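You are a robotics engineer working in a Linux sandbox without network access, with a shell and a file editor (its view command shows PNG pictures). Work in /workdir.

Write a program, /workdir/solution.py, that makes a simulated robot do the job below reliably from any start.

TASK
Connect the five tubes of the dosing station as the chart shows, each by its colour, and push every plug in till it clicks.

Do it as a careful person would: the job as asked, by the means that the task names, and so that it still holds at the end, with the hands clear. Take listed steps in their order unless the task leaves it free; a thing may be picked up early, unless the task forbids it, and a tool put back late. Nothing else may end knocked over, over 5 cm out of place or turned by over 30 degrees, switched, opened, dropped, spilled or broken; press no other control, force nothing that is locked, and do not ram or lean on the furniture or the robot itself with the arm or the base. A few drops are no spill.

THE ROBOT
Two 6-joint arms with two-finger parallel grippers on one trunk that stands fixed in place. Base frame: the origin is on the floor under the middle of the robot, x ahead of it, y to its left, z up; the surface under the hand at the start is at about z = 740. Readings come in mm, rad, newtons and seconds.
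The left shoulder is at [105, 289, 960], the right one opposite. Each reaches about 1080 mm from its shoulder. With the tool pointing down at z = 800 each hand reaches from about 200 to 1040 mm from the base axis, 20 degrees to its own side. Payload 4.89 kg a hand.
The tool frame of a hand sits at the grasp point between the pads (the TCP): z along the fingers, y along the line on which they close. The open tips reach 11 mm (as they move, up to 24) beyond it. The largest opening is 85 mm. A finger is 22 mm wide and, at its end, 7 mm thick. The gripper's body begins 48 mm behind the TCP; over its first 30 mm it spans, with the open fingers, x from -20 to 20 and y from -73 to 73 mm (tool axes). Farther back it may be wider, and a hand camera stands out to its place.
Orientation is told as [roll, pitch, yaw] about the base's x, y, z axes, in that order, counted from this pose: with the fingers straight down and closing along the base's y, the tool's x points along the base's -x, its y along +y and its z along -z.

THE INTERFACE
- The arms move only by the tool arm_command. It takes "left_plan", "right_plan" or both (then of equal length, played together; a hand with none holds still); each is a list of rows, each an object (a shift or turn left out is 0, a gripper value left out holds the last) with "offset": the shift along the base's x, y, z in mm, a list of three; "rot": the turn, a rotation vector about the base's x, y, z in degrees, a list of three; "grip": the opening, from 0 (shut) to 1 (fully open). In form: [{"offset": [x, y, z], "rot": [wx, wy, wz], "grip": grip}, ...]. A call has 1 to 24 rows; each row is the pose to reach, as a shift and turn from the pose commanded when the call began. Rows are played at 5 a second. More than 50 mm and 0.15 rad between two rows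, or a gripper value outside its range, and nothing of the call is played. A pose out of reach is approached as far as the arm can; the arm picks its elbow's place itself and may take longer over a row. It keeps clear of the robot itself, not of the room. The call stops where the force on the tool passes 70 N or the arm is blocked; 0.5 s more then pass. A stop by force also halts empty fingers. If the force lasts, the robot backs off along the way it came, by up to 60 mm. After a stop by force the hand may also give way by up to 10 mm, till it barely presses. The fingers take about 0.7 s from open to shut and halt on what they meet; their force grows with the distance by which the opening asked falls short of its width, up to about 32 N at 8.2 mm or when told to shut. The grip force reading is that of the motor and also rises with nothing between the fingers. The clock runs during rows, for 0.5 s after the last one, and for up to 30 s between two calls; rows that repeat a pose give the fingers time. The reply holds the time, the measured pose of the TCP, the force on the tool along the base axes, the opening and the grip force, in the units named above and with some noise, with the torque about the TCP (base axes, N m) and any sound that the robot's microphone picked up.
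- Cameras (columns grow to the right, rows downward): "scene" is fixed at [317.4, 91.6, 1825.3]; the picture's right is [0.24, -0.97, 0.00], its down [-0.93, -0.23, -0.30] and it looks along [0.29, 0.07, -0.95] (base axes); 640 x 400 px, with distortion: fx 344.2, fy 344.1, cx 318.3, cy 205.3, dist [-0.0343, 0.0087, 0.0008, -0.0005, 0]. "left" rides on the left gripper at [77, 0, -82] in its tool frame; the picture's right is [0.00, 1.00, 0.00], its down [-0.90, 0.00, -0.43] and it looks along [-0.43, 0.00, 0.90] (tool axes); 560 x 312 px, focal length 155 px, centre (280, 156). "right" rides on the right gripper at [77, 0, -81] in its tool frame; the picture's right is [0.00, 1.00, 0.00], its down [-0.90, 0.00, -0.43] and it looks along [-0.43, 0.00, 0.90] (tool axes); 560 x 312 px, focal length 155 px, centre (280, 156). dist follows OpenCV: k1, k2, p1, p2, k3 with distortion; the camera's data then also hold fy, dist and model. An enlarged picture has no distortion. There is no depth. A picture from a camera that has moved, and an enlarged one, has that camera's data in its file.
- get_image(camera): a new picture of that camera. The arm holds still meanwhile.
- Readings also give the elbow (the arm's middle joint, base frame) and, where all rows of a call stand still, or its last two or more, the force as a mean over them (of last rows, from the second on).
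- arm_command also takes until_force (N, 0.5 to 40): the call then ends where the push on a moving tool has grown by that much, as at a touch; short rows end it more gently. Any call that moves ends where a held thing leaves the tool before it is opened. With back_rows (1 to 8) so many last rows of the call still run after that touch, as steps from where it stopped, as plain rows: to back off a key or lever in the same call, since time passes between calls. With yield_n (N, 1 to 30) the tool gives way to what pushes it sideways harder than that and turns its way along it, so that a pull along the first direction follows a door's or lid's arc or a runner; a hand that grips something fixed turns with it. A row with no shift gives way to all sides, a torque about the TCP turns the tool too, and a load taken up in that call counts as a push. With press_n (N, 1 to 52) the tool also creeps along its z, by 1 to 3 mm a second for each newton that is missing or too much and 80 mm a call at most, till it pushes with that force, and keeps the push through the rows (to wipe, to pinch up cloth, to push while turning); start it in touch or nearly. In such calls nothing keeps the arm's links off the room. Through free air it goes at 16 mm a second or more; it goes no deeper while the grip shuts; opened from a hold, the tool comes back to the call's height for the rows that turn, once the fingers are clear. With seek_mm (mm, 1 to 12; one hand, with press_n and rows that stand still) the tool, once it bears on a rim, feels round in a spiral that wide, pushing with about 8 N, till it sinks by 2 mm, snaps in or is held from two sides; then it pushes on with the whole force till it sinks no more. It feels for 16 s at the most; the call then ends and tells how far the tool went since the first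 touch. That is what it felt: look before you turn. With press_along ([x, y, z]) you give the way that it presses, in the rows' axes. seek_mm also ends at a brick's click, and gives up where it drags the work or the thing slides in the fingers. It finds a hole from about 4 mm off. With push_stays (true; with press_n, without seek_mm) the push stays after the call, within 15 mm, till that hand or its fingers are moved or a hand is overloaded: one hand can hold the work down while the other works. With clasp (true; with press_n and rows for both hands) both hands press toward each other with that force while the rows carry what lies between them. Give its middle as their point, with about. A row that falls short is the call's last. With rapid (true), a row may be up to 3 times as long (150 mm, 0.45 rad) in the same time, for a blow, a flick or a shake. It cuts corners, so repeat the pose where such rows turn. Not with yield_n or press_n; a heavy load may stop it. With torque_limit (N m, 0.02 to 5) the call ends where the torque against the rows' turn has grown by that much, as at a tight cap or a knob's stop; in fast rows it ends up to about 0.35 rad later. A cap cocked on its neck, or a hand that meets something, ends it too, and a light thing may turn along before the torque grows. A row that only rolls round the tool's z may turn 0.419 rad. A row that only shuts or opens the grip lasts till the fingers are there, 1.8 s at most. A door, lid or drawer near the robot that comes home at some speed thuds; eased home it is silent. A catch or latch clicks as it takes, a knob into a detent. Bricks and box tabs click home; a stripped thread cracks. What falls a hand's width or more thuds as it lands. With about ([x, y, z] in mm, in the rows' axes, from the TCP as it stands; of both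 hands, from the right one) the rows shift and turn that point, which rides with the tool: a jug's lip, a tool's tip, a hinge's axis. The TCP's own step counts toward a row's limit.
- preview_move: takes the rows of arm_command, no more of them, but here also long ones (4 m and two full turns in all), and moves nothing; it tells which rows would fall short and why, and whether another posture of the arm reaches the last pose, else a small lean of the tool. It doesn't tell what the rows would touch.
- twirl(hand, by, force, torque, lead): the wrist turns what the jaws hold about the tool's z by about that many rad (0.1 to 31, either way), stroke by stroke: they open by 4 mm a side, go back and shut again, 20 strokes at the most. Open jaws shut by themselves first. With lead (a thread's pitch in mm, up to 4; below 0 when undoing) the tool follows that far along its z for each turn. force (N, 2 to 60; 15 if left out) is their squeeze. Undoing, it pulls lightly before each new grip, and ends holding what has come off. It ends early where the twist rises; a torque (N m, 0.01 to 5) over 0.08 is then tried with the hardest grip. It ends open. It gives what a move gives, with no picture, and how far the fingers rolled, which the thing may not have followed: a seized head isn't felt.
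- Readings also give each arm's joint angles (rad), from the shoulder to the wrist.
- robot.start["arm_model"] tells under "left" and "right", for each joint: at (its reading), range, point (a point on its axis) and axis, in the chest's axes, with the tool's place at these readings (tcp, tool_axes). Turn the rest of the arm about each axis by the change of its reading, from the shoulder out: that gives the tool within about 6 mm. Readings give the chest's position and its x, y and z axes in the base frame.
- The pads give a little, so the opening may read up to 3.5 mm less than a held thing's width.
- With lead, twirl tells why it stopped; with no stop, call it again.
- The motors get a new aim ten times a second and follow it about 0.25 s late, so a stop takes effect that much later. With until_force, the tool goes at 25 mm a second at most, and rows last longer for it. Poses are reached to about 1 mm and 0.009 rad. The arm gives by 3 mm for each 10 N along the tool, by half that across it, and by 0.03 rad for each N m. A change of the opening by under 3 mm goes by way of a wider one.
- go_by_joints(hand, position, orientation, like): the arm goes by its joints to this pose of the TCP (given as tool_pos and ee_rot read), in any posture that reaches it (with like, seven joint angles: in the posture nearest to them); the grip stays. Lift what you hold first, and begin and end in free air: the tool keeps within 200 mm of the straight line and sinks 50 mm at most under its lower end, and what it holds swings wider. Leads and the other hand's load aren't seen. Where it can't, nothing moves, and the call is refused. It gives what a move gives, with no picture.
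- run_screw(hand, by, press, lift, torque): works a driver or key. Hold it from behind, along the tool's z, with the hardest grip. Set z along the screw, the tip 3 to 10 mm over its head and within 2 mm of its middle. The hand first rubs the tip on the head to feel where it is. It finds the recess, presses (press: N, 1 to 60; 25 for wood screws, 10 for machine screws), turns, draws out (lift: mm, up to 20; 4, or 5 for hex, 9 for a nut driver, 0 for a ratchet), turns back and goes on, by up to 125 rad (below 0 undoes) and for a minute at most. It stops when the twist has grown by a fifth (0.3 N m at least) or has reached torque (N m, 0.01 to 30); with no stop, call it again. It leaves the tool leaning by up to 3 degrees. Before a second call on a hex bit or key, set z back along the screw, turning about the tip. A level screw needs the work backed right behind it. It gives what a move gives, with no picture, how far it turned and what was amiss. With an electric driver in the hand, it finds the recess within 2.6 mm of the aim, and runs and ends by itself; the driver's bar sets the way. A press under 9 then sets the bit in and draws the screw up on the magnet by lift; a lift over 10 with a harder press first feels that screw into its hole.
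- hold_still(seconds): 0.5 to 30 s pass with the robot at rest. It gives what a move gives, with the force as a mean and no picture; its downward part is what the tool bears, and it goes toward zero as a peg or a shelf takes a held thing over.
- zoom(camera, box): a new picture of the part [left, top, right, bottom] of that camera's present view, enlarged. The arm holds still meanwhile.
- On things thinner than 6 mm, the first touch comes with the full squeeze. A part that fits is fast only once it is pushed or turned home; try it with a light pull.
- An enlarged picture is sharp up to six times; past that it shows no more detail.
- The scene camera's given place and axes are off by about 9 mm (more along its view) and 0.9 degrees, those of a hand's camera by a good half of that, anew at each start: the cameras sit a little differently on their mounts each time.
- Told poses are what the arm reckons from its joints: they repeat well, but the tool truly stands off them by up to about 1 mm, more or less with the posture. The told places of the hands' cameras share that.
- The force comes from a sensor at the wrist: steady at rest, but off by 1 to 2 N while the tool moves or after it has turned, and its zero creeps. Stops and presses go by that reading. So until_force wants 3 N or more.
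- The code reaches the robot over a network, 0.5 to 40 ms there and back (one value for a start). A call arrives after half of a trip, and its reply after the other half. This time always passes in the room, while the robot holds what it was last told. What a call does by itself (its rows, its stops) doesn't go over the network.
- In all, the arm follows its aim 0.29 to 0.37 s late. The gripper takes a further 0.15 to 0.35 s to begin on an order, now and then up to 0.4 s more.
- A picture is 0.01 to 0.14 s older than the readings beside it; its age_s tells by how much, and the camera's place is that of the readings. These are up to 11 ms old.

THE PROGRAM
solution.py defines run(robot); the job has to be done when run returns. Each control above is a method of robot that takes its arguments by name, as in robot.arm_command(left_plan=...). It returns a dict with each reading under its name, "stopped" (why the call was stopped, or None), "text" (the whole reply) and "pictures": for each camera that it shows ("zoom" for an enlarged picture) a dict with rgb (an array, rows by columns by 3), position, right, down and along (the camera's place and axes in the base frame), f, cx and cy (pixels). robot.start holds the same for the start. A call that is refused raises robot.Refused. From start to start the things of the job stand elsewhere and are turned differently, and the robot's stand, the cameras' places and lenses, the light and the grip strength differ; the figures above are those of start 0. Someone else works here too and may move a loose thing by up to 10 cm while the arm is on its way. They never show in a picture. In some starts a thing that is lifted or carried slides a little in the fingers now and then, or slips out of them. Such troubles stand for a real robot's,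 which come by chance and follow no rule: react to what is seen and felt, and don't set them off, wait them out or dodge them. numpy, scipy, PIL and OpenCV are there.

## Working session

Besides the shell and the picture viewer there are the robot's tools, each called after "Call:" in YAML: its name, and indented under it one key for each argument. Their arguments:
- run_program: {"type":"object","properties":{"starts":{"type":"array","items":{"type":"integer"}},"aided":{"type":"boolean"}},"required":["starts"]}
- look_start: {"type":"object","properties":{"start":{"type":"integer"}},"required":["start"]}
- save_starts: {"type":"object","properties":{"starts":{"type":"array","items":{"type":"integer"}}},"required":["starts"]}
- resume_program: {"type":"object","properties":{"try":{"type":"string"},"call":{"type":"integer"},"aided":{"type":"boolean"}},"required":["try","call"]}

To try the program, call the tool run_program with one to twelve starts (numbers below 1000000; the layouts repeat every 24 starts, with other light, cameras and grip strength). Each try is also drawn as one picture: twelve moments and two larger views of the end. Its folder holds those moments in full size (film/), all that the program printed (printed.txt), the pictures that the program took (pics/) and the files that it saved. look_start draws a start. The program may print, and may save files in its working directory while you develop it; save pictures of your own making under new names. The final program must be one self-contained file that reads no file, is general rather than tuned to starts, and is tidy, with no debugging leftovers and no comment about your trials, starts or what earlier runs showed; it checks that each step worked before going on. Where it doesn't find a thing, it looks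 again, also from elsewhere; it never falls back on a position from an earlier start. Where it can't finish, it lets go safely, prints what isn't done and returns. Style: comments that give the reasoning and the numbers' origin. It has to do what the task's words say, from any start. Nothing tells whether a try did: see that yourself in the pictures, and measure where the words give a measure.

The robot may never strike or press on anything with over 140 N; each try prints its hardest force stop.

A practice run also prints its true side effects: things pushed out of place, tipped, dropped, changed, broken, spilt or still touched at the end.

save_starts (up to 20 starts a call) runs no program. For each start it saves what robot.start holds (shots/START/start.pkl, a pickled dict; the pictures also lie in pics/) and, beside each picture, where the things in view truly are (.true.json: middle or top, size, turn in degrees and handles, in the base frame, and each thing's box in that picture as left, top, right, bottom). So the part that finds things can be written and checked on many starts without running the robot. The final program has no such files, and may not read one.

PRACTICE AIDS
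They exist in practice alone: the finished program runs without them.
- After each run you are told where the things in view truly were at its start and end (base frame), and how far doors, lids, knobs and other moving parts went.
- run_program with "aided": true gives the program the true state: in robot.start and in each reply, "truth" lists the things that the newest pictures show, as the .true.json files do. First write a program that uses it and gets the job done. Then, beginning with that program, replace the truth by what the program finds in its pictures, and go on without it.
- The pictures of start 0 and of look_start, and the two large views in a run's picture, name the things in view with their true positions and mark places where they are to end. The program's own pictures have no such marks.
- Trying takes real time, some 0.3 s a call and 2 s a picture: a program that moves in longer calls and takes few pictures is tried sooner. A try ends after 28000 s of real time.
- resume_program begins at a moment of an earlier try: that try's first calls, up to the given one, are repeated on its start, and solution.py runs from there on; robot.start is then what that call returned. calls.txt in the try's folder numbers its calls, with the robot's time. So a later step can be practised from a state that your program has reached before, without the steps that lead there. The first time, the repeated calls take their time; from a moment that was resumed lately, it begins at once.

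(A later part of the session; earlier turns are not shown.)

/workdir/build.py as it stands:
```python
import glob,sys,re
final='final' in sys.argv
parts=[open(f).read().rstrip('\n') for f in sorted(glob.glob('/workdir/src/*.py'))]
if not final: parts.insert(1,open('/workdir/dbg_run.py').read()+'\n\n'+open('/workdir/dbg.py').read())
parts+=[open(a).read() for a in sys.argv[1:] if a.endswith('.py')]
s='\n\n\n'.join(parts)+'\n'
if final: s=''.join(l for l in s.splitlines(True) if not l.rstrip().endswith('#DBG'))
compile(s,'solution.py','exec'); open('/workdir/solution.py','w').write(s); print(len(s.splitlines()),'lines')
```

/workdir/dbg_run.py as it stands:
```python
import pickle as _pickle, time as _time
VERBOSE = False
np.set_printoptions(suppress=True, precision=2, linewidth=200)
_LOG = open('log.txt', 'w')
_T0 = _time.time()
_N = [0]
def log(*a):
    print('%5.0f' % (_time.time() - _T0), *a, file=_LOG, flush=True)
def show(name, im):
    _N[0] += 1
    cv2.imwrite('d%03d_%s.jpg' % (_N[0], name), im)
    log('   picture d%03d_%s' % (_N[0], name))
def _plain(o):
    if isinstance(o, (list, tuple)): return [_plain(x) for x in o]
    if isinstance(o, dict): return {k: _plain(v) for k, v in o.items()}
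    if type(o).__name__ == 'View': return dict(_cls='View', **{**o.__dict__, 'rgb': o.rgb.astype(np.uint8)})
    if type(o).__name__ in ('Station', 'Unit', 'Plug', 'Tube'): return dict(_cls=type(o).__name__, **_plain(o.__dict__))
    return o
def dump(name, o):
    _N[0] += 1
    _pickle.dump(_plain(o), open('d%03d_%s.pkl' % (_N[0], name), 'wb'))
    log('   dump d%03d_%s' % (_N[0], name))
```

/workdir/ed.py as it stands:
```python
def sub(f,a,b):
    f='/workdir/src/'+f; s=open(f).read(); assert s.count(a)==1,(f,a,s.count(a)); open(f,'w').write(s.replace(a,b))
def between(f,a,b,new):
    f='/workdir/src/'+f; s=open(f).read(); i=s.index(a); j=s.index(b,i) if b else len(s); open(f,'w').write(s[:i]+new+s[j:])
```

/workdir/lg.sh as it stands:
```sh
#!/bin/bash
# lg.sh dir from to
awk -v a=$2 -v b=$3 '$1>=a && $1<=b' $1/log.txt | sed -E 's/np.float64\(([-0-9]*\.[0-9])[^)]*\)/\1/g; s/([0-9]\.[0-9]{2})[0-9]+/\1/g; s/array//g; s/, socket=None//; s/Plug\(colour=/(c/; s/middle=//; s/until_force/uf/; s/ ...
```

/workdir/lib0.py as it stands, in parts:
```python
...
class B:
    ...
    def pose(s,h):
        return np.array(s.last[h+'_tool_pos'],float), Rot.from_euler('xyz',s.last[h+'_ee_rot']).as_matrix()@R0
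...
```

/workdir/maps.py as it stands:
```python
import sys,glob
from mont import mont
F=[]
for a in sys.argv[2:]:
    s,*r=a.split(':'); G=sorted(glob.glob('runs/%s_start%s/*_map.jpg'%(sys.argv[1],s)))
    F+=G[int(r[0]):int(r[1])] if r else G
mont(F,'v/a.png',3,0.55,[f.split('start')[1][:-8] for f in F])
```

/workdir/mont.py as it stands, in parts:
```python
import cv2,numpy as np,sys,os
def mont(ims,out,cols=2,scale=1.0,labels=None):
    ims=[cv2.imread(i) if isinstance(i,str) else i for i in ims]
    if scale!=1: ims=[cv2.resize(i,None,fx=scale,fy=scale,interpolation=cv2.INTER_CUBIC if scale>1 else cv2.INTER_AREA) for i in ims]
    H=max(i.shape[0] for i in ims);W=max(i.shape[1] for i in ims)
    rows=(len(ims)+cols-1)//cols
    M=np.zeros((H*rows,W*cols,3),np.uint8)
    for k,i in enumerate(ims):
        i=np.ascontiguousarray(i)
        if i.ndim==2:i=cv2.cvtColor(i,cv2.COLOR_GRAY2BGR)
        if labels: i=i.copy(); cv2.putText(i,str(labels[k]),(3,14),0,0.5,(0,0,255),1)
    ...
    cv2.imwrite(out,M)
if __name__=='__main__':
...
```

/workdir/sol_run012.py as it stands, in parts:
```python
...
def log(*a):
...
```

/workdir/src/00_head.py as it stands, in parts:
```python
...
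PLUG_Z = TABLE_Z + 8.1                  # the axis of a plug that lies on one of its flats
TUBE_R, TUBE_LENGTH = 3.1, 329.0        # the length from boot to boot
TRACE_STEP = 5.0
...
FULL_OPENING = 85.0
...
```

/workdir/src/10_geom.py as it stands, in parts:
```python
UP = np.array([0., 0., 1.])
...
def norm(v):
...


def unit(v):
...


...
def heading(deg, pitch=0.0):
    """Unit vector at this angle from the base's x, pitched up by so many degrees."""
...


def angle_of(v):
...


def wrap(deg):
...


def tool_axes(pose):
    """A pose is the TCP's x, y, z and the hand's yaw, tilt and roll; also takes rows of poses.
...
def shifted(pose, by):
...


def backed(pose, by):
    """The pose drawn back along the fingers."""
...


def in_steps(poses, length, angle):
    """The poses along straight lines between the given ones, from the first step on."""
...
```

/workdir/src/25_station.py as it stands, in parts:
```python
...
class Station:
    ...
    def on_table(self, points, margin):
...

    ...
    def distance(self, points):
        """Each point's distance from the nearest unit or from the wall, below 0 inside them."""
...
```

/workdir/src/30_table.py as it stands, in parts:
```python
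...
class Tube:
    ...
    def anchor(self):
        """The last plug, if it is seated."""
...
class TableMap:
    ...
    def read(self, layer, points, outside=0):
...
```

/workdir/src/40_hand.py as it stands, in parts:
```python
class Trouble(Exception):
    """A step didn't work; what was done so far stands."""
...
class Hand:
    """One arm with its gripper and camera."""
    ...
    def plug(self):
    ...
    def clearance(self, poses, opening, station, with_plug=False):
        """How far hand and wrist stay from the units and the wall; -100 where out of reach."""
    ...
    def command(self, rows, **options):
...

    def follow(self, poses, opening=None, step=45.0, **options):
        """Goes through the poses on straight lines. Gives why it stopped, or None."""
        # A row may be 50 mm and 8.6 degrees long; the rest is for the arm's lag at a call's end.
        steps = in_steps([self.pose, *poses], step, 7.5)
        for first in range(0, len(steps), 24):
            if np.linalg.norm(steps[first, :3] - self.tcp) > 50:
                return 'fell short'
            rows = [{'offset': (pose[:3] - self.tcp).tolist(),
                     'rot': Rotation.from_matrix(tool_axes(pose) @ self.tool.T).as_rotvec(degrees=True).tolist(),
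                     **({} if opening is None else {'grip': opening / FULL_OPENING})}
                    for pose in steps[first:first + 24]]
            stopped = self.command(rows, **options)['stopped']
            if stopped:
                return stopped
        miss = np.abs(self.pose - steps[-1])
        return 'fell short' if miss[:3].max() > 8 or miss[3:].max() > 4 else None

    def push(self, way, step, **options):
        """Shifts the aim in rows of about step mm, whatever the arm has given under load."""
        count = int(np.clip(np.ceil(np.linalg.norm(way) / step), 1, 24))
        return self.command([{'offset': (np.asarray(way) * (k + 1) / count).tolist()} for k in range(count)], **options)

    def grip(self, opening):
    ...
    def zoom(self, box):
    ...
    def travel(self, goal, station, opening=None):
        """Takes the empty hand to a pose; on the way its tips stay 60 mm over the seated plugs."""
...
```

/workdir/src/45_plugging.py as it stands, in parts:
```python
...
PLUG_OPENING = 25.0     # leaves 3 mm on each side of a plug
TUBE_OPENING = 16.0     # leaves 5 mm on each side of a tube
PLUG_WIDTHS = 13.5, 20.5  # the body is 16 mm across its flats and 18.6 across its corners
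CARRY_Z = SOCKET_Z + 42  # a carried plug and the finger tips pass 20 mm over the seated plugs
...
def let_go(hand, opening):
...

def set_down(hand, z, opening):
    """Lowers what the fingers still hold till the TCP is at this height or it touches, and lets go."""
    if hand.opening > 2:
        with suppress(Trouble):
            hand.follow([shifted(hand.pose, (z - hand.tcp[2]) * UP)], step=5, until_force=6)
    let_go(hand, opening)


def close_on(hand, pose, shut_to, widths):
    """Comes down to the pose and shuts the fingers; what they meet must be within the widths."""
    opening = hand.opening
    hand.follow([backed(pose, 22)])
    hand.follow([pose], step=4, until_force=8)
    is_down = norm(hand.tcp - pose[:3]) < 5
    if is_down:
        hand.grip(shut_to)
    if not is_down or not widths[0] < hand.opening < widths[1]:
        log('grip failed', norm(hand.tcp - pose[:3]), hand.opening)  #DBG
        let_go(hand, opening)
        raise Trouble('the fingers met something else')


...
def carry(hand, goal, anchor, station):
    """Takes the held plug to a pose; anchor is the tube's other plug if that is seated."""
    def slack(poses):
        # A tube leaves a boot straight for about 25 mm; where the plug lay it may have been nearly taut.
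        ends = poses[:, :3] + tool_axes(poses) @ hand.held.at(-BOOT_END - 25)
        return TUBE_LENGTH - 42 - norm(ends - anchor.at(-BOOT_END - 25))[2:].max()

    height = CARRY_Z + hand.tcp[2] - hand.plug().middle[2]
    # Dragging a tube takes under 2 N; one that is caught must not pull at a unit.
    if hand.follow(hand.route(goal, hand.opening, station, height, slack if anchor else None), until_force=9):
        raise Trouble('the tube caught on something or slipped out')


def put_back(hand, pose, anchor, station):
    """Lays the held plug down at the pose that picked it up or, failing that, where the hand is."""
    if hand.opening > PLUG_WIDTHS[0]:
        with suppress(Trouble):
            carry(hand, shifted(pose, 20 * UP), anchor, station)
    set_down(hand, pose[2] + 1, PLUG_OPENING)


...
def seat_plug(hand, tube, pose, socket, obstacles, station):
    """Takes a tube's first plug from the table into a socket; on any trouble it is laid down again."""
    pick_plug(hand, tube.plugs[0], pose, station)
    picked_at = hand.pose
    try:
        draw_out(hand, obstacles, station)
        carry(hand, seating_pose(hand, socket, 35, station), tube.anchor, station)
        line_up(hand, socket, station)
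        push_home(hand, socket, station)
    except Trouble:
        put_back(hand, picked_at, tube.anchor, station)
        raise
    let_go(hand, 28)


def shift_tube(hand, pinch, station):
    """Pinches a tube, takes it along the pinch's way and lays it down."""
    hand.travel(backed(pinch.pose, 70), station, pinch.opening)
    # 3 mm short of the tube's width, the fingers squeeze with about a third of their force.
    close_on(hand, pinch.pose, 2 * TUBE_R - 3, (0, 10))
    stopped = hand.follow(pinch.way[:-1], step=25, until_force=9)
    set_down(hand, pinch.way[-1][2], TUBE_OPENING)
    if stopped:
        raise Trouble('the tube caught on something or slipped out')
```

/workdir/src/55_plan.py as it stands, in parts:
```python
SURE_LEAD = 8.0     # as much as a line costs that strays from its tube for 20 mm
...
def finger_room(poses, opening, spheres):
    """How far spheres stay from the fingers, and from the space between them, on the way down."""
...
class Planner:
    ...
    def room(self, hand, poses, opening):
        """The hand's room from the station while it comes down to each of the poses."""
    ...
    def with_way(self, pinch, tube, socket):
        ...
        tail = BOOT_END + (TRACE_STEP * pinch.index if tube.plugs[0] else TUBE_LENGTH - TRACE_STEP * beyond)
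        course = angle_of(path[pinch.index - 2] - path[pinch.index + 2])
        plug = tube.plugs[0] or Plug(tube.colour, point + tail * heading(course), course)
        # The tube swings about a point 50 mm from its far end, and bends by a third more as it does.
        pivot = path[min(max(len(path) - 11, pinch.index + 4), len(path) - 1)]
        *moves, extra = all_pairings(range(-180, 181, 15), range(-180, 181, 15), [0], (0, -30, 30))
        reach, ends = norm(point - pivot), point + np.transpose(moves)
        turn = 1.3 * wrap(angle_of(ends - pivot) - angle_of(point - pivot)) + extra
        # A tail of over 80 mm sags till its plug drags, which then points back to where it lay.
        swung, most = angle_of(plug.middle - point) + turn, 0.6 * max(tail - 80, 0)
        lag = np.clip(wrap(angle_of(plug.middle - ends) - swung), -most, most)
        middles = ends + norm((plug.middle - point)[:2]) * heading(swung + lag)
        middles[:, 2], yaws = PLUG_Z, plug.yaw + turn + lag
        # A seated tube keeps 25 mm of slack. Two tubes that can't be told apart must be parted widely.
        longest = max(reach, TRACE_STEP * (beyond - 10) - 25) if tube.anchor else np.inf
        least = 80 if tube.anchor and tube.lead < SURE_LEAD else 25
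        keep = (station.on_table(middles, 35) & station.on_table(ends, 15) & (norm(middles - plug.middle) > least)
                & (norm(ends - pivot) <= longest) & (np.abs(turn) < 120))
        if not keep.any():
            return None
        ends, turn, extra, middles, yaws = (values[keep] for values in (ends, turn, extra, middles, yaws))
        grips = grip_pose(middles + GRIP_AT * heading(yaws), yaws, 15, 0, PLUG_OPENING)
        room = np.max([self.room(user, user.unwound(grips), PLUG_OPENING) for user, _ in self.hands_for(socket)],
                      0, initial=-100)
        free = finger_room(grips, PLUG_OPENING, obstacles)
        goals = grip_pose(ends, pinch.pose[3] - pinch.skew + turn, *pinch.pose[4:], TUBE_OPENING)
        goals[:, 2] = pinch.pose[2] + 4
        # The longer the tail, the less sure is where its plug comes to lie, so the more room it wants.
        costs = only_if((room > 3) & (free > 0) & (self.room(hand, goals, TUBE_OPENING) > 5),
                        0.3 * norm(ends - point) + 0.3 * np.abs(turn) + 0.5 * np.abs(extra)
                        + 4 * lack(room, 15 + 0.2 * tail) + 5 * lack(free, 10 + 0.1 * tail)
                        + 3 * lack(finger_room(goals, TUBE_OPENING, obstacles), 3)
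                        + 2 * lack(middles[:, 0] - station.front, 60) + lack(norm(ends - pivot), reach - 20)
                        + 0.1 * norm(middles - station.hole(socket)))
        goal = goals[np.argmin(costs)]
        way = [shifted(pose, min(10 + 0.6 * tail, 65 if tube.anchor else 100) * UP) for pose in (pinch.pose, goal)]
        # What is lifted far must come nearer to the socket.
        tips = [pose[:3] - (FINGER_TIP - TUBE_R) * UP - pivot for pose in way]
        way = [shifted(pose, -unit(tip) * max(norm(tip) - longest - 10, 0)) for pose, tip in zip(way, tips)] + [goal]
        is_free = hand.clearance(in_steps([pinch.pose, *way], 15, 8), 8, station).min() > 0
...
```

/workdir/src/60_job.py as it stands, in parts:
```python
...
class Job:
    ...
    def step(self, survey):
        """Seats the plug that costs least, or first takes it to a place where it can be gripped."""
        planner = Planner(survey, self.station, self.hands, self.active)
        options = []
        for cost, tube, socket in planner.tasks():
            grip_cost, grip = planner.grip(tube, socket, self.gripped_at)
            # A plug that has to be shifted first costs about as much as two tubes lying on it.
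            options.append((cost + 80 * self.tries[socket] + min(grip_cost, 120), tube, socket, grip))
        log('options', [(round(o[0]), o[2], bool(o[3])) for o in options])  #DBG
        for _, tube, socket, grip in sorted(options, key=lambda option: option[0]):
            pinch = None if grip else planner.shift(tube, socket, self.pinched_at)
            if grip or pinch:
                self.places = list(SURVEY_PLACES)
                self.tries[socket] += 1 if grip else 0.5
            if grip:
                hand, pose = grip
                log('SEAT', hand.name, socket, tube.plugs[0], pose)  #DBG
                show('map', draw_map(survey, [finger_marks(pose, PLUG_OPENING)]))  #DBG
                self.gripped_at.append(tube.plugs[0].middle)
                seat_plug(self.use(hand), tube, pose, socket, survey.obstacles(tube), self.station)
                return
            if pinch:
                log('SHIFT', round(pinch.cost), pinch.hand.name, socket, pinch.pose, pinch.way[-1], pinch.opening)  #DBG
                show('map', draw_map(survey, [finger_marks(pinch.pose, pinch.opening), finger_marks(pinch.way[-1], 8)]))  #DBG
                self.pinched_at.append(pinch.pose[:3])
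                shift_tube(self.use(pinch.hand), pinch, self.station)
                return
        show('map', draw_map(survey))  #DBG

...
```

View /workdir/v/a.png

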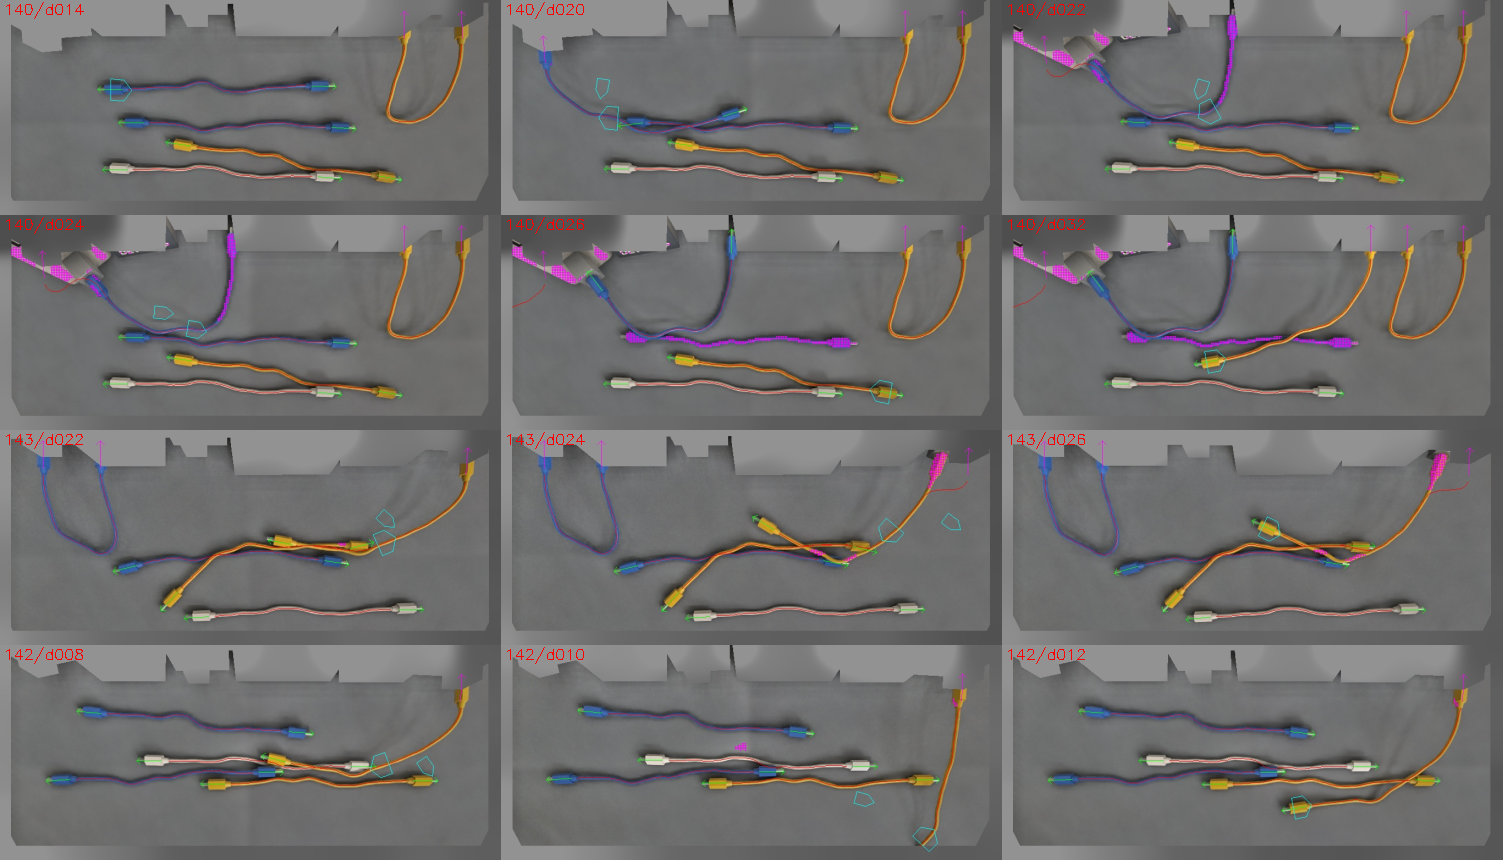

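```bash
cd /workdir; grep -n " 22[0-5]\.[0-9] s" runs/013_start140/calls.txt; cat > x_hook.py <<'E'
def run(robot):
    h = Hand(robot, 'left')
    def pic(n):
        im = robot.get_image(camera='left')['pictures']['left']['rgb']
        z = robot.zoom(camera='scene', box=[120, 40, 360, 190])['pictures']['zoom']['rgb']
        cv2.imwrite('x%d.jpg' % n, np.hstack([cv2.resize(np.asarray(a, np.uint8), (560, 330)) for a in (im, z)])[:, :, ::-1])
    pic(0)
    h.follow([backed(h.pose, 70)]); pic(1)
    h.follow([shifted(h.pose, 45 * UP)]); pic(2)
    h.follow([shifted(h.pose, np.array([-10, -60, 50.]))]); pic(3)
    print(h.force)
E
python build.py x_hook.py
```

```text
124:124 220.6 s arm_command
125:125 221.9 s arm_command
126:126 222.9 s arm_command
127:127 225.3 s arm_command
128:128 225.3 s zoom
129:129 225.4 s zoom
130:130 225.4 s zoom
131:131 225.4 s zoom
1660 lines
```

Call:
resume_program:
  try: "013_start140"
  call: 125

```text
start 140: the program ran to its end; ended at 225 s after 11 calls; force stops 0; side effects: ds blue tube0 is still touched; picture: runs/014_start140/film.png
truly, at the start (base frame, mm): blue tube middle [641.0, 192.0, 745.0]; blue plug middle [638.0, 380.0, 748.0], turned 1.0 degrees; blue plug middle [643.0, 5.0, 748.0], turned 1.0 degrees; blue tube middle [571.0, 156.0, 745.0]; blue plug middle [577.0, 343.0, 748.0], turned -2.0 degrees; blue plug middle [567.0, -32.0, 748.0], turned -2.0 degrees; white tube middle [487.0, 183.0, 745.0]; white plug middle [494.0, 371.0, 748.0], turned -2.0 degrees; white plug middle [478.0, -4.0, 748.0], turned -2.0 degrees; yellow tube middle [686.0, -72.0, 745.0]; yellow plug middle [706.0, 115.0, 748.0], turned -6.0 degrees; yellow plug middle [669.0, -258.0, 748.0], turned -6.0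 degrees; yellow tube middle [507.0, 71.0, 745.0]; yellow plug middle [536.0, 256.0, 748.0], turned -9.0 degrees; yellow plug middle [477.0, -114.0, 748.0], turned -9.0 degrees; developer can middle [777.0, 480.0, 851.0], turned -86.0 degrees
truly, at the end (base frame, mm): blue tube middle [669.0, 334.0, 874.0]; blue plug middle [690.0, 427.0, 815.0], turned -68.0 degrees; blue plug middle [719.0, 270.0, 767.0], turned 74.0 degrees; blue tube middle [571.0, 156.0, 745.0]; blue plug middle [577.0, 343.0, 748.0], turned -2.0 degrees; blue plug middle [567.0, -32.0, 748.0], turned -2.0 degrees; white tube middle [487.0, 183.0, 745.0]; white plug middle [494.0, 371.0, 748.0], turned -2.0 degrees; white plug middle [478.0, -4.0, 748.0], turned -2.0 degrees; yellow tube middle [629.0, -161.0, 771.0]; yellow plug middle [727.0, -121.0, 790.0], turned -90.0 degrees; yellow plug middle [727.0, -215.0, 790.0], turned 90.0 degrees; yellow tube middle [507.0, 71.0, 745.0]; yellow plug middle [536.0, 256.0, 748.0], turned -9.0 degrees; yellow plug middle [477.0, -114.0, 748.0], turned -9.0 degrees; developer can middle [783.0, 464.0, 860.0], turned -69.0 degrees
[  4.4   7.5 -10.9]
```

```bash
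cd /workdir; python mont.py v/a.png 2 0.7 runs/014_start140/x[0-3].jpg
```

```text
(no output)
```

View /workdir/v/a.png

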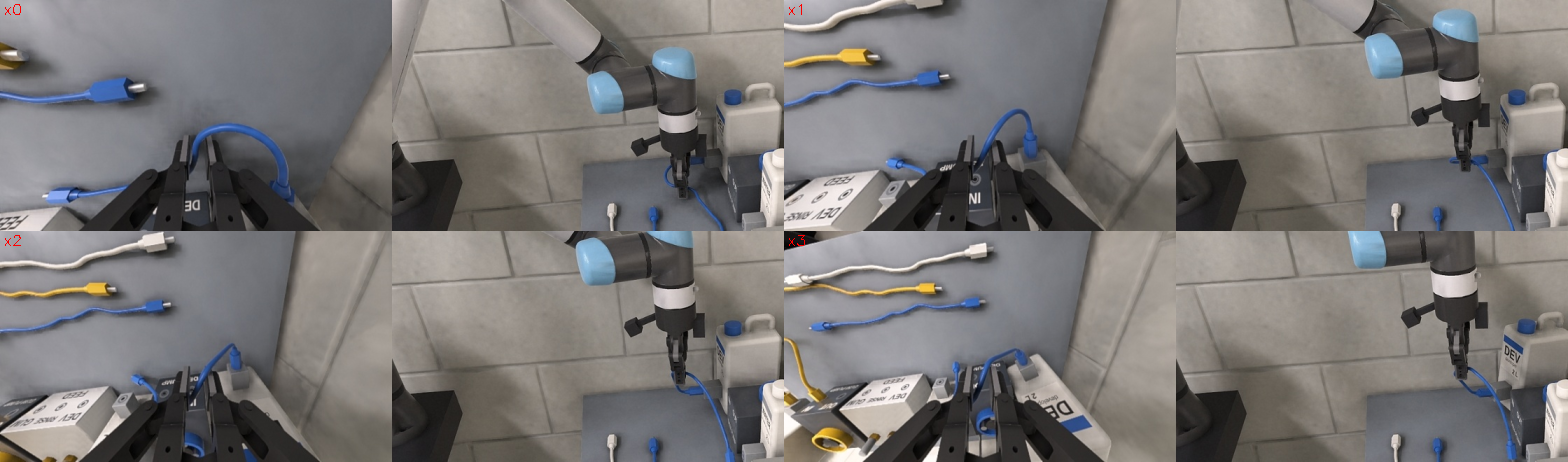

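```bash
cd /workdir; cat > x_hook.py <<'E'
def run(robot):
    h = Hand(robot, 'left')
    def pic(n):
        im = robot.get_image(camera='left')['pictures']['left']['rgb']
        cv2.imwrite('x%d.jpg' % n, np.asarray(im, np.uint8)[:, :, ::-1])
    low = h.pose.copy(); low[2] = 783
    for n, w in enumerate((16, 30, 45, 60, 85)):
        h.follow([low], step=10)
        h.grip(w); pic(2 * n)
        h.follow([backed(h.pose, 55)]); pic(2 * n + 1)
        h.grip(0)
        print(w, h.opening, h.force)
        if h.opening < 2: break
E
python build.py x_hook.py
```

```text
1662 lines
```

Call:
resume_program:
  try: "013_start140"
  call: 123

```text
start 140: the program ran to its end; ended at 248 s after 30 calls; force stops 0; side effects: none; picture: runs/015_start140/film.png
truly, at the start (base frame, mm): blue tube middle [641.0, 192.0, 745.0]; blue plug middle [638.0, 380.0, 748.0], turned 1.0 degrees; blue plug middle [643.0, 5.0, 748.0], turned 1.0 degrees; blue tube middle [571.0, 156.0, 745.0]; blue plug middle [577.0, 343.0, 748.0], turned -2.0 degrees; blue plug middle [567.0, -32.0, 748.0], turned -2.0 degrees; white tube middle [487.0, 183.0, 745.0]; white plug middle [494.0, 371.0, 748.0], turned -2.0 degrees; white plug middle [478.0, -4.0, 748.0], turned -2.0 degrees; yellow tube middle [686.0, -72.0, 745.0]; yellow plug middle [706.0, 115.0, 748.0], turned -6.0 degrees; yellow plug middle [669.0, -258.0, 748.0], turned -6.0 degrees; yellow tube middle [507.0, 71.0, 745.0]; yellow plug middle [536.0, 256.0, 748.0], turned -9.0 degrees; yellow plug middle [477.0, -114.0, 748.0], turned -9.0 degrees; developer can middle [777.0, 480.0, 851.0], turned -86.0 degrees
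truly, at the end (base frame, mm): blue tube middle [646.0, 352.0, 759.0]; blue plug middle [685.0, 473.0, 790.0], turned -85.0 degrees; blue plug middle [748.0, 210.0, 748.0], turned 47.0 degrees; blue tube middle [571.0, 156.0, 745.0]; blue plug middle [577.0, 343.0, 748.0], turned -2.0 degrees; blue plug middle [567.0, -32.0, 748.0], turned -2.0 degrees; white tube middle [487.0, 183.0, 745.0]; white plug middle [494.0, 371.0, 748.0], turned -2.0 degrees; white plug middle [478.0, -4.0, 748.0], turned -2.0 degrees; yellow tube middle [629.0, -161.0, 771.0]; yellow plug middle [727.0, -121.0, 790.0], turned -90.0 degrees; yellow plug middle [727.0, -215.0, 790.0], turned 90.0 degrees; yellow tube middle [507.0, 71.0, 745.0]; yellow plug middle [536.0, 256.0, 748.0], turned -9.0 degrees; yellow plug middle [477.0, -114.0, 748.0], turned -9.0 degrees; developer can middle [777.0, 481.0, 851.0], turned -86.0 degrees
16 4.4 [-2.2 -3.  -0.4]
30 4.0 [-2.  -2.6 -0.4]
45 4.0 [-1.5 -3.5 -0.3]
60 4.8 [-1.9 -3.2 -0.8]
85 0.0 [-2.  -2.6 -0.6]
```

```bash
cd /workdir; python mont.py v/a.png 4 0.65 runs/015_start140/x[2-9].jpg
```

```text
(no output)
```

View /workdir/v/a.png

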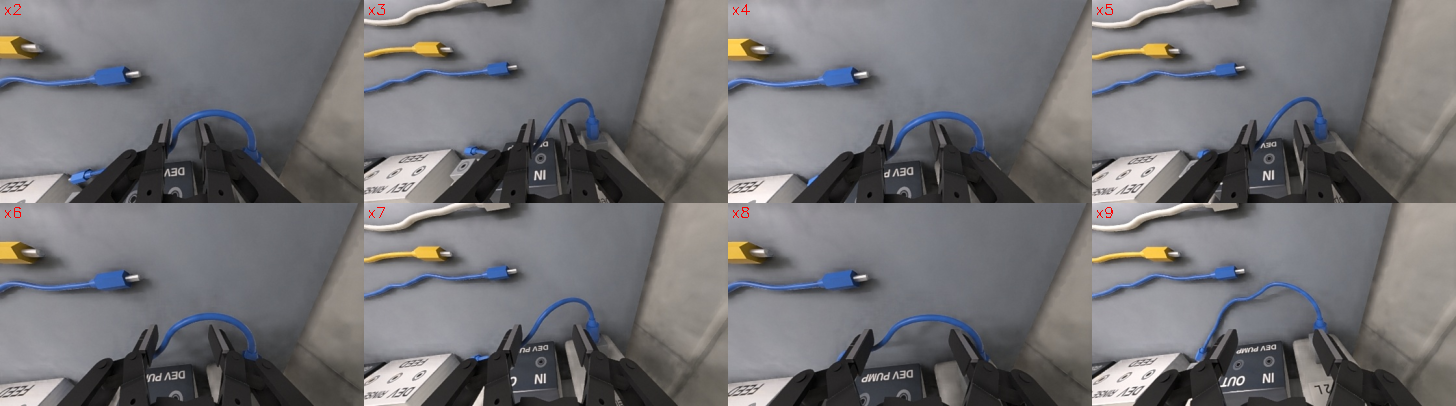

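```bash
cd /workdir; ./lg.sh runs/013_start141 1035 1270 175 | grep -v "picture\|dump\|options\|doubt"; grep -n "met something" -B7 runs/013_start134/log.txt | cut -c1-150; python maps.py 013 141:10:14 134:9:11
```

```text
 1036 right 18 rows {'uf': 9} t 502.4 [617. -70. 846.7 0.2 9.8 0. ] F [1. -6.6 4.7] w 18.9 stopped in row 18 (right hand): the force on the tool changed by as much as was aske
 1077 right 18 rows {'uf': 9} t 514.7 [463.4 87.1 786.2 107.9 10.2 0.2] F [-0.8 6.6 -4.9] w 18.9 
 1081 right 4 rows {'uf': 6} t 516.2 [463.4 87. 767.1 107.9 10.2 0.2] F [0.4 -0.2 0.2] w 18.9 
 1084 right 2 rows {} t 517.7 [463.3 87. 767.1 107.9 10.2 0.2] F [0.4 0.1 0.2] w 25.2 
 1085 right 2 rows {} t 518.9 [467.2 75. 835.8 107.9 10.2 0.1] F [0.5 -0.1 -0.7] w 25.2 
 1085 TROUBLE the tube caught on something or slipped out
 1091 right 18 rows {} t 523.2 [547.3 184. 1108.3 0.1 0.1 0.1] F [0.5 -6.7 4.9] w 25.2 
 1100 SEAT right GUM pump IN (c2, ([460.83, 92.04, 748.1 ]), yaw=109.5, pitch=0.0, roll=0.0, score=np.float32(0.98)) [463.25 85.21 766.55 109.5 10. 0. ]
 1109 right 17 rows {} t 532.9 [470.5 67.1 874.8 109.4 9.9 0. ] F [0.2 0.2 0. ] w 25.2 
 1110 seen (c2, ([461.83, 93.34, 748.54]), yaw=107.8, pitch=0.3, roll=0.0, score=0.94)
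 1112 right 2 rows {} t 534.2 [466.3 78.2 816.2 108.1 10.3 0. ] F [0.4 -0.4 -0.9] w 25.2 
 1113 seen (c2, ([461.92, 92.54, 749.58]), yaw=107.7, pitch=-0.2, roll=0.1, score=0.94)
 1114 right 1 rows {} t 535.4 [465.5 82.3 788. 107.5 9.9 0.1] F [0.5 -0.2 -0.5] w 25.2 
 1116 right 6 rows {'uf': 8} t 537.3 [463.7 86.1 766.6 107.9 9.7 -0.2] F [0.2 -0.3 0.3] w 25.2 
 1118 right 2 rows {} t 538.9 [463.8 86.1 766.5 107.9 9.7 -0.2] F [0.2 0. -0.5] w 18.9 
 1118 roll 0 room 7.73
 1147 right 18 rows {'uf': 9} t 551.7 [611.8 -64.7 848.7 4.1 9.9 0.1] F [0.4 -6.4 5.4] w 18.9 stopped in row 18 (right hand): the force on the tool changed by as much as was a
 1167 right 17 rows {'uf': 9} t 561.1 [468.7 81.6 849.1 104.6 9.8 -0.2] F [-1. 6.5 -5.9] w 18.9 stopped in row 16 (right hand): the force on the tool changed by as much as was
 1176 right 17 rows {'uf': 6} t 565.3 [468.3 80.8 767.3 104.5 9.8 -0.2] F [0.8 -0.4 1.2] w 18.9 
 1179 right 2 rows {} t 566.8 [468.3 81. 767.7 104.5 9.8 -0.2] F [0.6 0.1 0.2] w 24.8 
 1180 right 2 rows {} t 567.9 [470.5 69.5 835.8 104.5 9.8 -0.2] F [0.2 -0.5 0. ] w 24.8 
 1180 TROUBLE the tube caught on something or slipped out
 1183 right 18 rows {} t 572.3 [547.3 184.1 1108.6 -0. -0.2 0.1] F [0.2 -6.7 6.2] w 24.8 
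 1193 SHIFT 39 right GUM pump IN [475.26 49.18 765. 107. 0. 0. ] [475.26 19.18 769. 112.5 0. 0. ] 28.0
 1202 right 17 rows {} t 584.4 [475.9 49.5 835.4 107.2 0.3 0.1] F [0.4 0. 1. ] w 27.9 
 1203 right 2 rows {} t 585.5 [475.2 48.9 786.4 106.7 0.1 -0.2] F [0.8 0.4 0.5] w 27.9 
 1205 right 6 rows {'uf': 8} t 587.4 [475.1 48.9 765.7 107.3 -0.3 0. ] F [-0.7 0.6 -0.2] w 27.9 
 1209 right 2 rows {} t 589.6 [475.1 48.9 765.6 107.3 -0.3 0. ] F [-0.5 0.5 -0.2] w 5.2 
 1216 right 4 rows {'uf': 9} t 593.0 [475.1 19.5 803.7 112.4 0.4 0. ] F [-0.4 0. 0. ] w 5.2 
 1223 right 7 rows {'uf': 6} t 595.1 [475.5 19.7 768.8 112.4 0.4 0. ] F [0.4 0.5 -0.3] w 5.2 
 1226 right 2 rows {} t 596.6 [475.5 19.7 768.8 112.4 0.4 0. ] F [0.5 0. 0.2] w 16.0 
 1227 right 2 rows {} t 597.7 [475.4 18.7 838.9 112.4 0.4 -0.1] F [-0.1 0.1 -0.1] w 16.0 
 1232 right 18 rows {} t 602.1 [547.3 183.8 1107.9 -0.1 0. 0.1] F [0.3 -7. 5.8] w 16.0 
 1239 SEAT right GUM pump IN (c2, ([459.33, 62.54, 748.1 ]), yaw=99.0, pitch=0.0, roll=0.0, score=np.float32(0.97)) [460.46 55.38 766.55 99. 10. 0. ]
 1246 right 16 rows {} t 611.2 [464.4 37.4 875.8 99.1 9.9 -0. ] F [0.2 -1.3 0.4] w 25.2 
 1247 seen (c2, ([459.79, 63.21, 748.52]), yaw=97.7, pitch=0.2, roll=-0.0, score=0.96)
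 1248 right 2 rows {} t 612.6 [461.9 46.9 815.5 97.7 10.3 0.1] F [0.1 -1.6 0.6] w 25.2 
 1249 seen (c2, ([459.85, 62.74, 749.07]), yaw=97.7, pitch=0.0, roll=0.0, score=0.96)
 1250 right 1 rows {} t 613.8 [460.9 51.8 788. 97.7 9.7 0.2] F [0.6 -1.5 0. ] w 25.2 
 1251 right 6 rows {'uf': 8} t 615.7 [460.8 55.8 766.9 97.7 10.2 -0.4] F [-0.1 -0.9 0. ] w 25.2 
 1253 right 2 rows {} t 617.4 [460.8 55.8 766.8 97.7 10.2 -0.4] F [-0.2 -0.6 0.5] w 18.9 
 1253 roll 0 room 7.89
344-  974     right 19 rows {} t 473.1 [449.7 234.8 834.6 127.1  -0.1   0.3] F [ 0.6 -0.1  5.2] w 28.3  
345-  978     right 2 rows {} t 474.2 [449.9 234.1 786.9 127.1   0.3  -0.1] F [ 0.2 -0.5  5.5] w 28.3  
346-  982     right 6 rows {'until_force': 8} t 476.1 [449.  233.8 765.2 127.1  -0.5  -0.1] F [ 0.9  0.1 -0.5] w 28.3  
347-  988     right 2 rows {} t 478.1 [449.  233.8 765.2 127.1  -0.5  -0.1] F [ 0.6  0.2 -0.4] w 10.1  
348-  988 grip failed 0.4072253368436154 10.1
349-  991     right 2 rows {} t 479.6 [449.  233.8 765.2 127.1  -0.5  -0.1] F [ 0.7  0.  -0.4] w 28.0  
350-  992     right 2 rows {} t 480.6 [448.1 234.1 835.3 127.1  -0.5  -0.2] F [ 0.9  0.1 -1.1] w 28.3  
351:  992 TROUBLE the fingers met something else
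```

View /workdir/v/a.png

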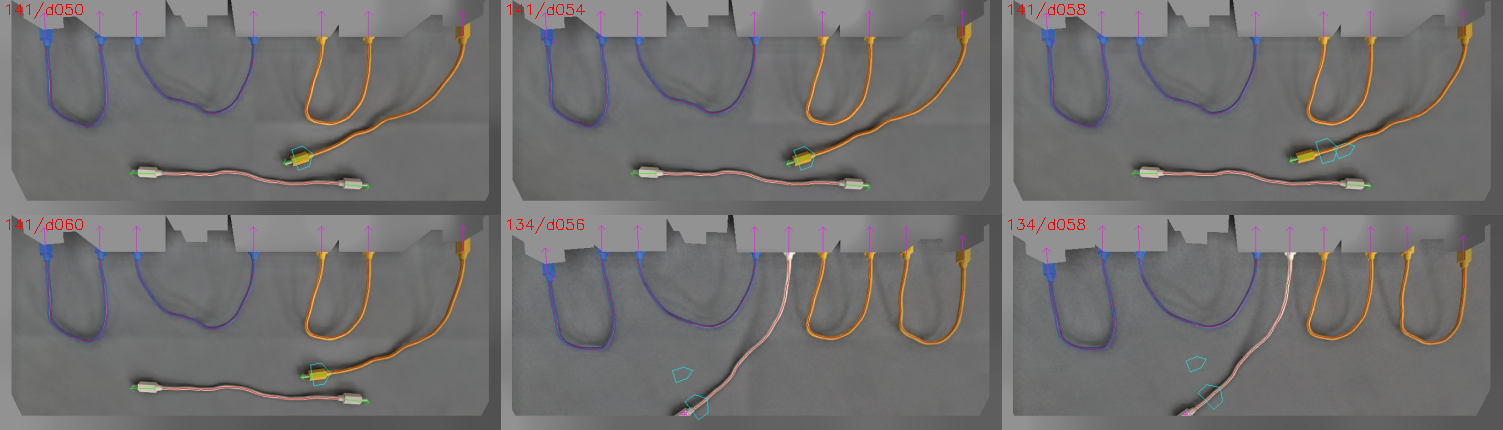

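```bash
cd /workdir; python - <<'E'
from ed import *
between('40_hand.py','    def follow(self','    def push(self','''    def follow(self, poses, opening=None, step=45.0, **options):
        """Goes through the poses on straight lines. Gives why it stopped, or None."""
        # A row may be 50 mm and 8.6 degrees long; the rest is for the arm's lag at a call's end.
        steps = ahead = in_steps([self.pose, *poses], step, 7.5)
        while len(ahead):
            if norm(ahead[0, :3] - self.tcp) > 50:
                return 'fell short'
            turns = Rotation.from_matrix(tool_axes(ahead[:24]) @ self.tool.T).as_rotvec(degrees=True)
            if 'until_force' in options:
                # The force reading drifts by up to 0.08 N a degree as the hand turns; each call starts afresh.
                turns = turns[:max(np.sum(np.maximum.accumulate(norm(turns)) < 40), 1)]
            rows = [{'offset': (pose[:3] - self.tcp).tolist(), 'rot': turn.tolist(),
                     **({} if opening is None else {'grip': opening / FULL_OPENING})}
                    for pose, turn in zip(ahead, turns)]
            stopped, ahead = self.command(rows, **options)['stopped'], ahead[len(rows):]
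            if stopped:
                return stopped
        miss = np.abs(self.pose - steps[-1])
        return 'fell short' if miss[:3].max() > 8 or miss[3:].max() > 4 else None

''')
between('45_plugging.py','def set_down','def close_on','''def set_down(hand, z, opening=RELEASE_OPENING):
    """Lowers what the fingers still hold till the TCP is at this height or it touches, and lets go.

    A bent tube may spring against a finger and come up with it. So the fingers shut once more in
    the air; the result tells whether they were empty.
    """
    if hand.opening > 2:
        with suppress(Trouble):
            hand.follow([shifted(hand.pose, (z - hand.tcp[2]) * UP)], step=5, until_force=6)
    let_go(hand, opening)
    hand.grip(0)
    return hand.opening < 2


def shake_off(hand, pose, station):
    """Takes a tube that clings to the fingers back to where it lay at rest, and opens ever wider."""
    with suppress(Trouble):
        hand.follow([backed(pose, 50)], step=25, until_force=GUARD)
    for opening in (RELEASE_OPENING, 55, FULL_OPENING):
        if set_down(hand, pose[2] + 4, opening if hand.clearance(pose, opening, station)[0] > 0 else RELEASE_OPENING):
            return


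''')
sub('45_plugging.py',"    set_down(hand, pose[2] + 1, PLUG_OPENING)\n","    if not set_down(hand, pose[2] + 1):\n        shake_off(hand, pose, station)\n")
sub('45_plugging.py',"    let_go(hand, 28)\n","    let_go(hand, RELEASE_OPENING)\n")
between('45_plugging.py','def shift_tube',None,'''def shift_tube(hand, pinch, station):
    """Pinches a tube, takes it along the pinch's way and lays it down."""
    hand.travel(backed(pinch.pose, 70), station, pinch.opening)
    # 3 mm short of the tube's width, the fingers squeeze with about a third of their force.
    close_on(hand, pinch.pose, 2 * TUBE_R - 3, (0, PLUG_WIDTHS[0]))
    try:
        if hand.follow(pinch.way[:-1], step=25, until_force=GUARD):
            raise Trouble('the tube caught on something or slipped out')
    finally:
        if not set_down(hand, pinch.way[-1][2]):
            log('CLINGS')  #DBG
            shake_off(hand, pinch.pose, station)
''')
sub('45_plugging.py',"PLUG_WIDTHS = 13.5","RELEASE_OPENING = 28.0\nGUARD = 8.0             # N; dragging a tube takes under 2, and one that is caught must not pull at a unit\nPLUG_WIDTHS = 13.5")
sub('45_plugging.py',"    # Dragging a tube takes under 2 N; one that is caught must not pull at a unit.\n","")
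s=open('src/45_plugging.py').read().replace('until_force=9','until_force=GUARD'); open('src/45_plugging.py','w').write(s)
# planner
between('55_plan.py','        # A tail of over 80 mm sags','        if not keep.any()','''        # A tail of over 80 mm may sag till its plug drags, which then points back to where it lay.
        swung, most = angle_of(plug.middle - point) + turn, 0.6 * max(tail - 80, 0)
        lag = np.clip(wrap(angle_of(plug.middle - ends) - swung), -most, most)
        middles, farthest = ((ends + norm((plug.middle - point)[:2]) * heading(angle)) * [1, 1, 0] + PLUG_Z * UP
                             for angle in (swung + lag, swung))
        yaws = plug.yaw + turn + lag
        # Two tubes that can't be told apart must be parted widely.
        least = 80 if tube.anchor and tube.lead < SURE_LEAD else 25
        keep = (station.on_table(middles, 35) & station.on_table(ends, 15) & (norm(middles - plug.middle) > least)
                & station.on_table(farthest, -50 if tube.anchor else 10) & (station.distance(farthest) > 15)
                & (np.abs(turn) < 120))
        longest = np.inf
        if tube.anchor:
            # A seated tube keeps 25 mm of slack. Bent further than to a radius of 100 mm, it springs back.
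            longest = max(reach, TRACE_STEP * (beyond - 10) - 25)
            bend = wrap(course - tube.anchor.yaw - 180)
            keep &= ((norm(ends - pivot) <= longest)
                     & (np.abs(bend + turn) <= max(abs(bend), np.degrees(TRACE_STEP * beyond / 100))))
''')
sub('55_plan.py',"*pinch.pose[4:], TUBE_OPENING)","*pinch.pose[4:], RELEASE_OPENING)")
sub('55_plan.py',"(self.room(hand, goals, TUBE_OPENING) > 5)","(self.room(hand, goals, RELEASE_OPENING) > 5)")
sub('55_plan.py',"finger_room(goals, TUBE_OPENING, obstacles)","finger_room(goals, TUBE_OPENING, obstacles)")
sub('60_job.py',"                self.tries[socket] += 1 if grip else 0.5\n","                self.tries[socket] += 1\n")
sub('60_job.py',"cost + 80 * self.tries[socket]","cost + 100 * self.tries[socket]")
sub('45_plugging.py',"TUBE_OPENING = 16.0","TUBE_OPENING = 16.0")
E
python t_plan.py runs/013_start140/d019_survey.pkl runs/013_start143/d021_survey.pkl runs/013_start142/d007_survey.pkl runs/012_start104/d007_survey.pkl  runs/012_start107/d035_survey.pkl runs/013_start134/d055_survey.pkl
```

```text
013_start140/d019, -400 S304(1s), 258 S196(3s), 306+0l, 284+0l, 284 S83(4s), 279+0l, 262+6l
013_start143/d021, 230+0l, 269+69l, 302+0l, 305+0l, -400 S-1(2s), 392+0l, 226 S248(3s)
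013_start142/d007, 209+0l, 322 S103(4s), 205+57l, 192+0l, 335+0l, 374 S201(3s), -400 S222(1s), 267 S79(4s), 219+1l
012_start104/d007, 189+7l, 323 S76(4s), 201+0l, 144+45l, 321+0l, 345 S219(3s), -400 S329(2s), 294+0l, 255+6l
012_start107/d035, -400 S339(1s), 270+0l, 270+0l, 314 S422(2s), 219+6l
013_start134/d055, -400 S49(3s)
```

View /workdir/v/a.png

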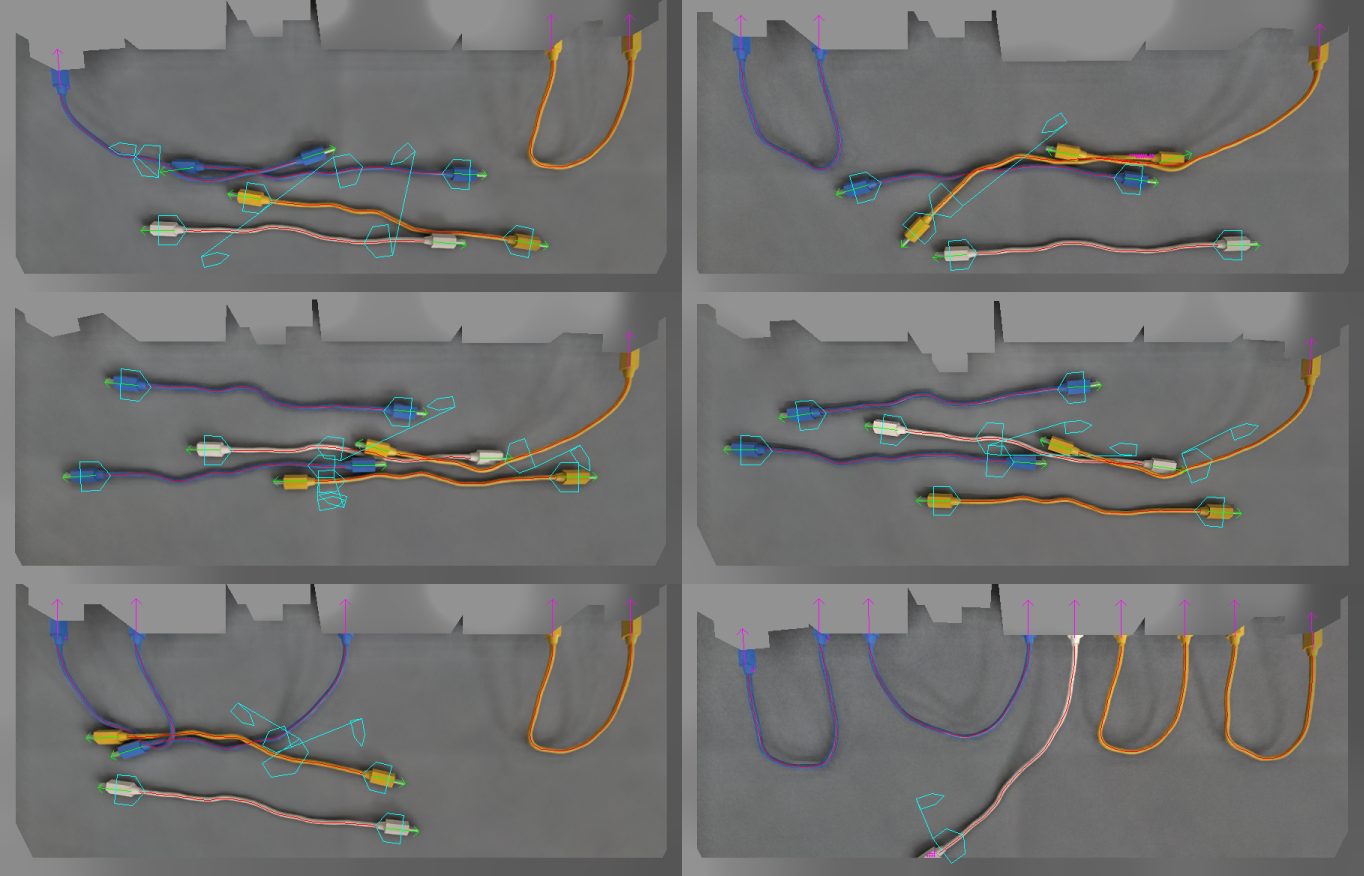

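```bash
cd /workdir; python build.py
```

```text
1677 lines
```

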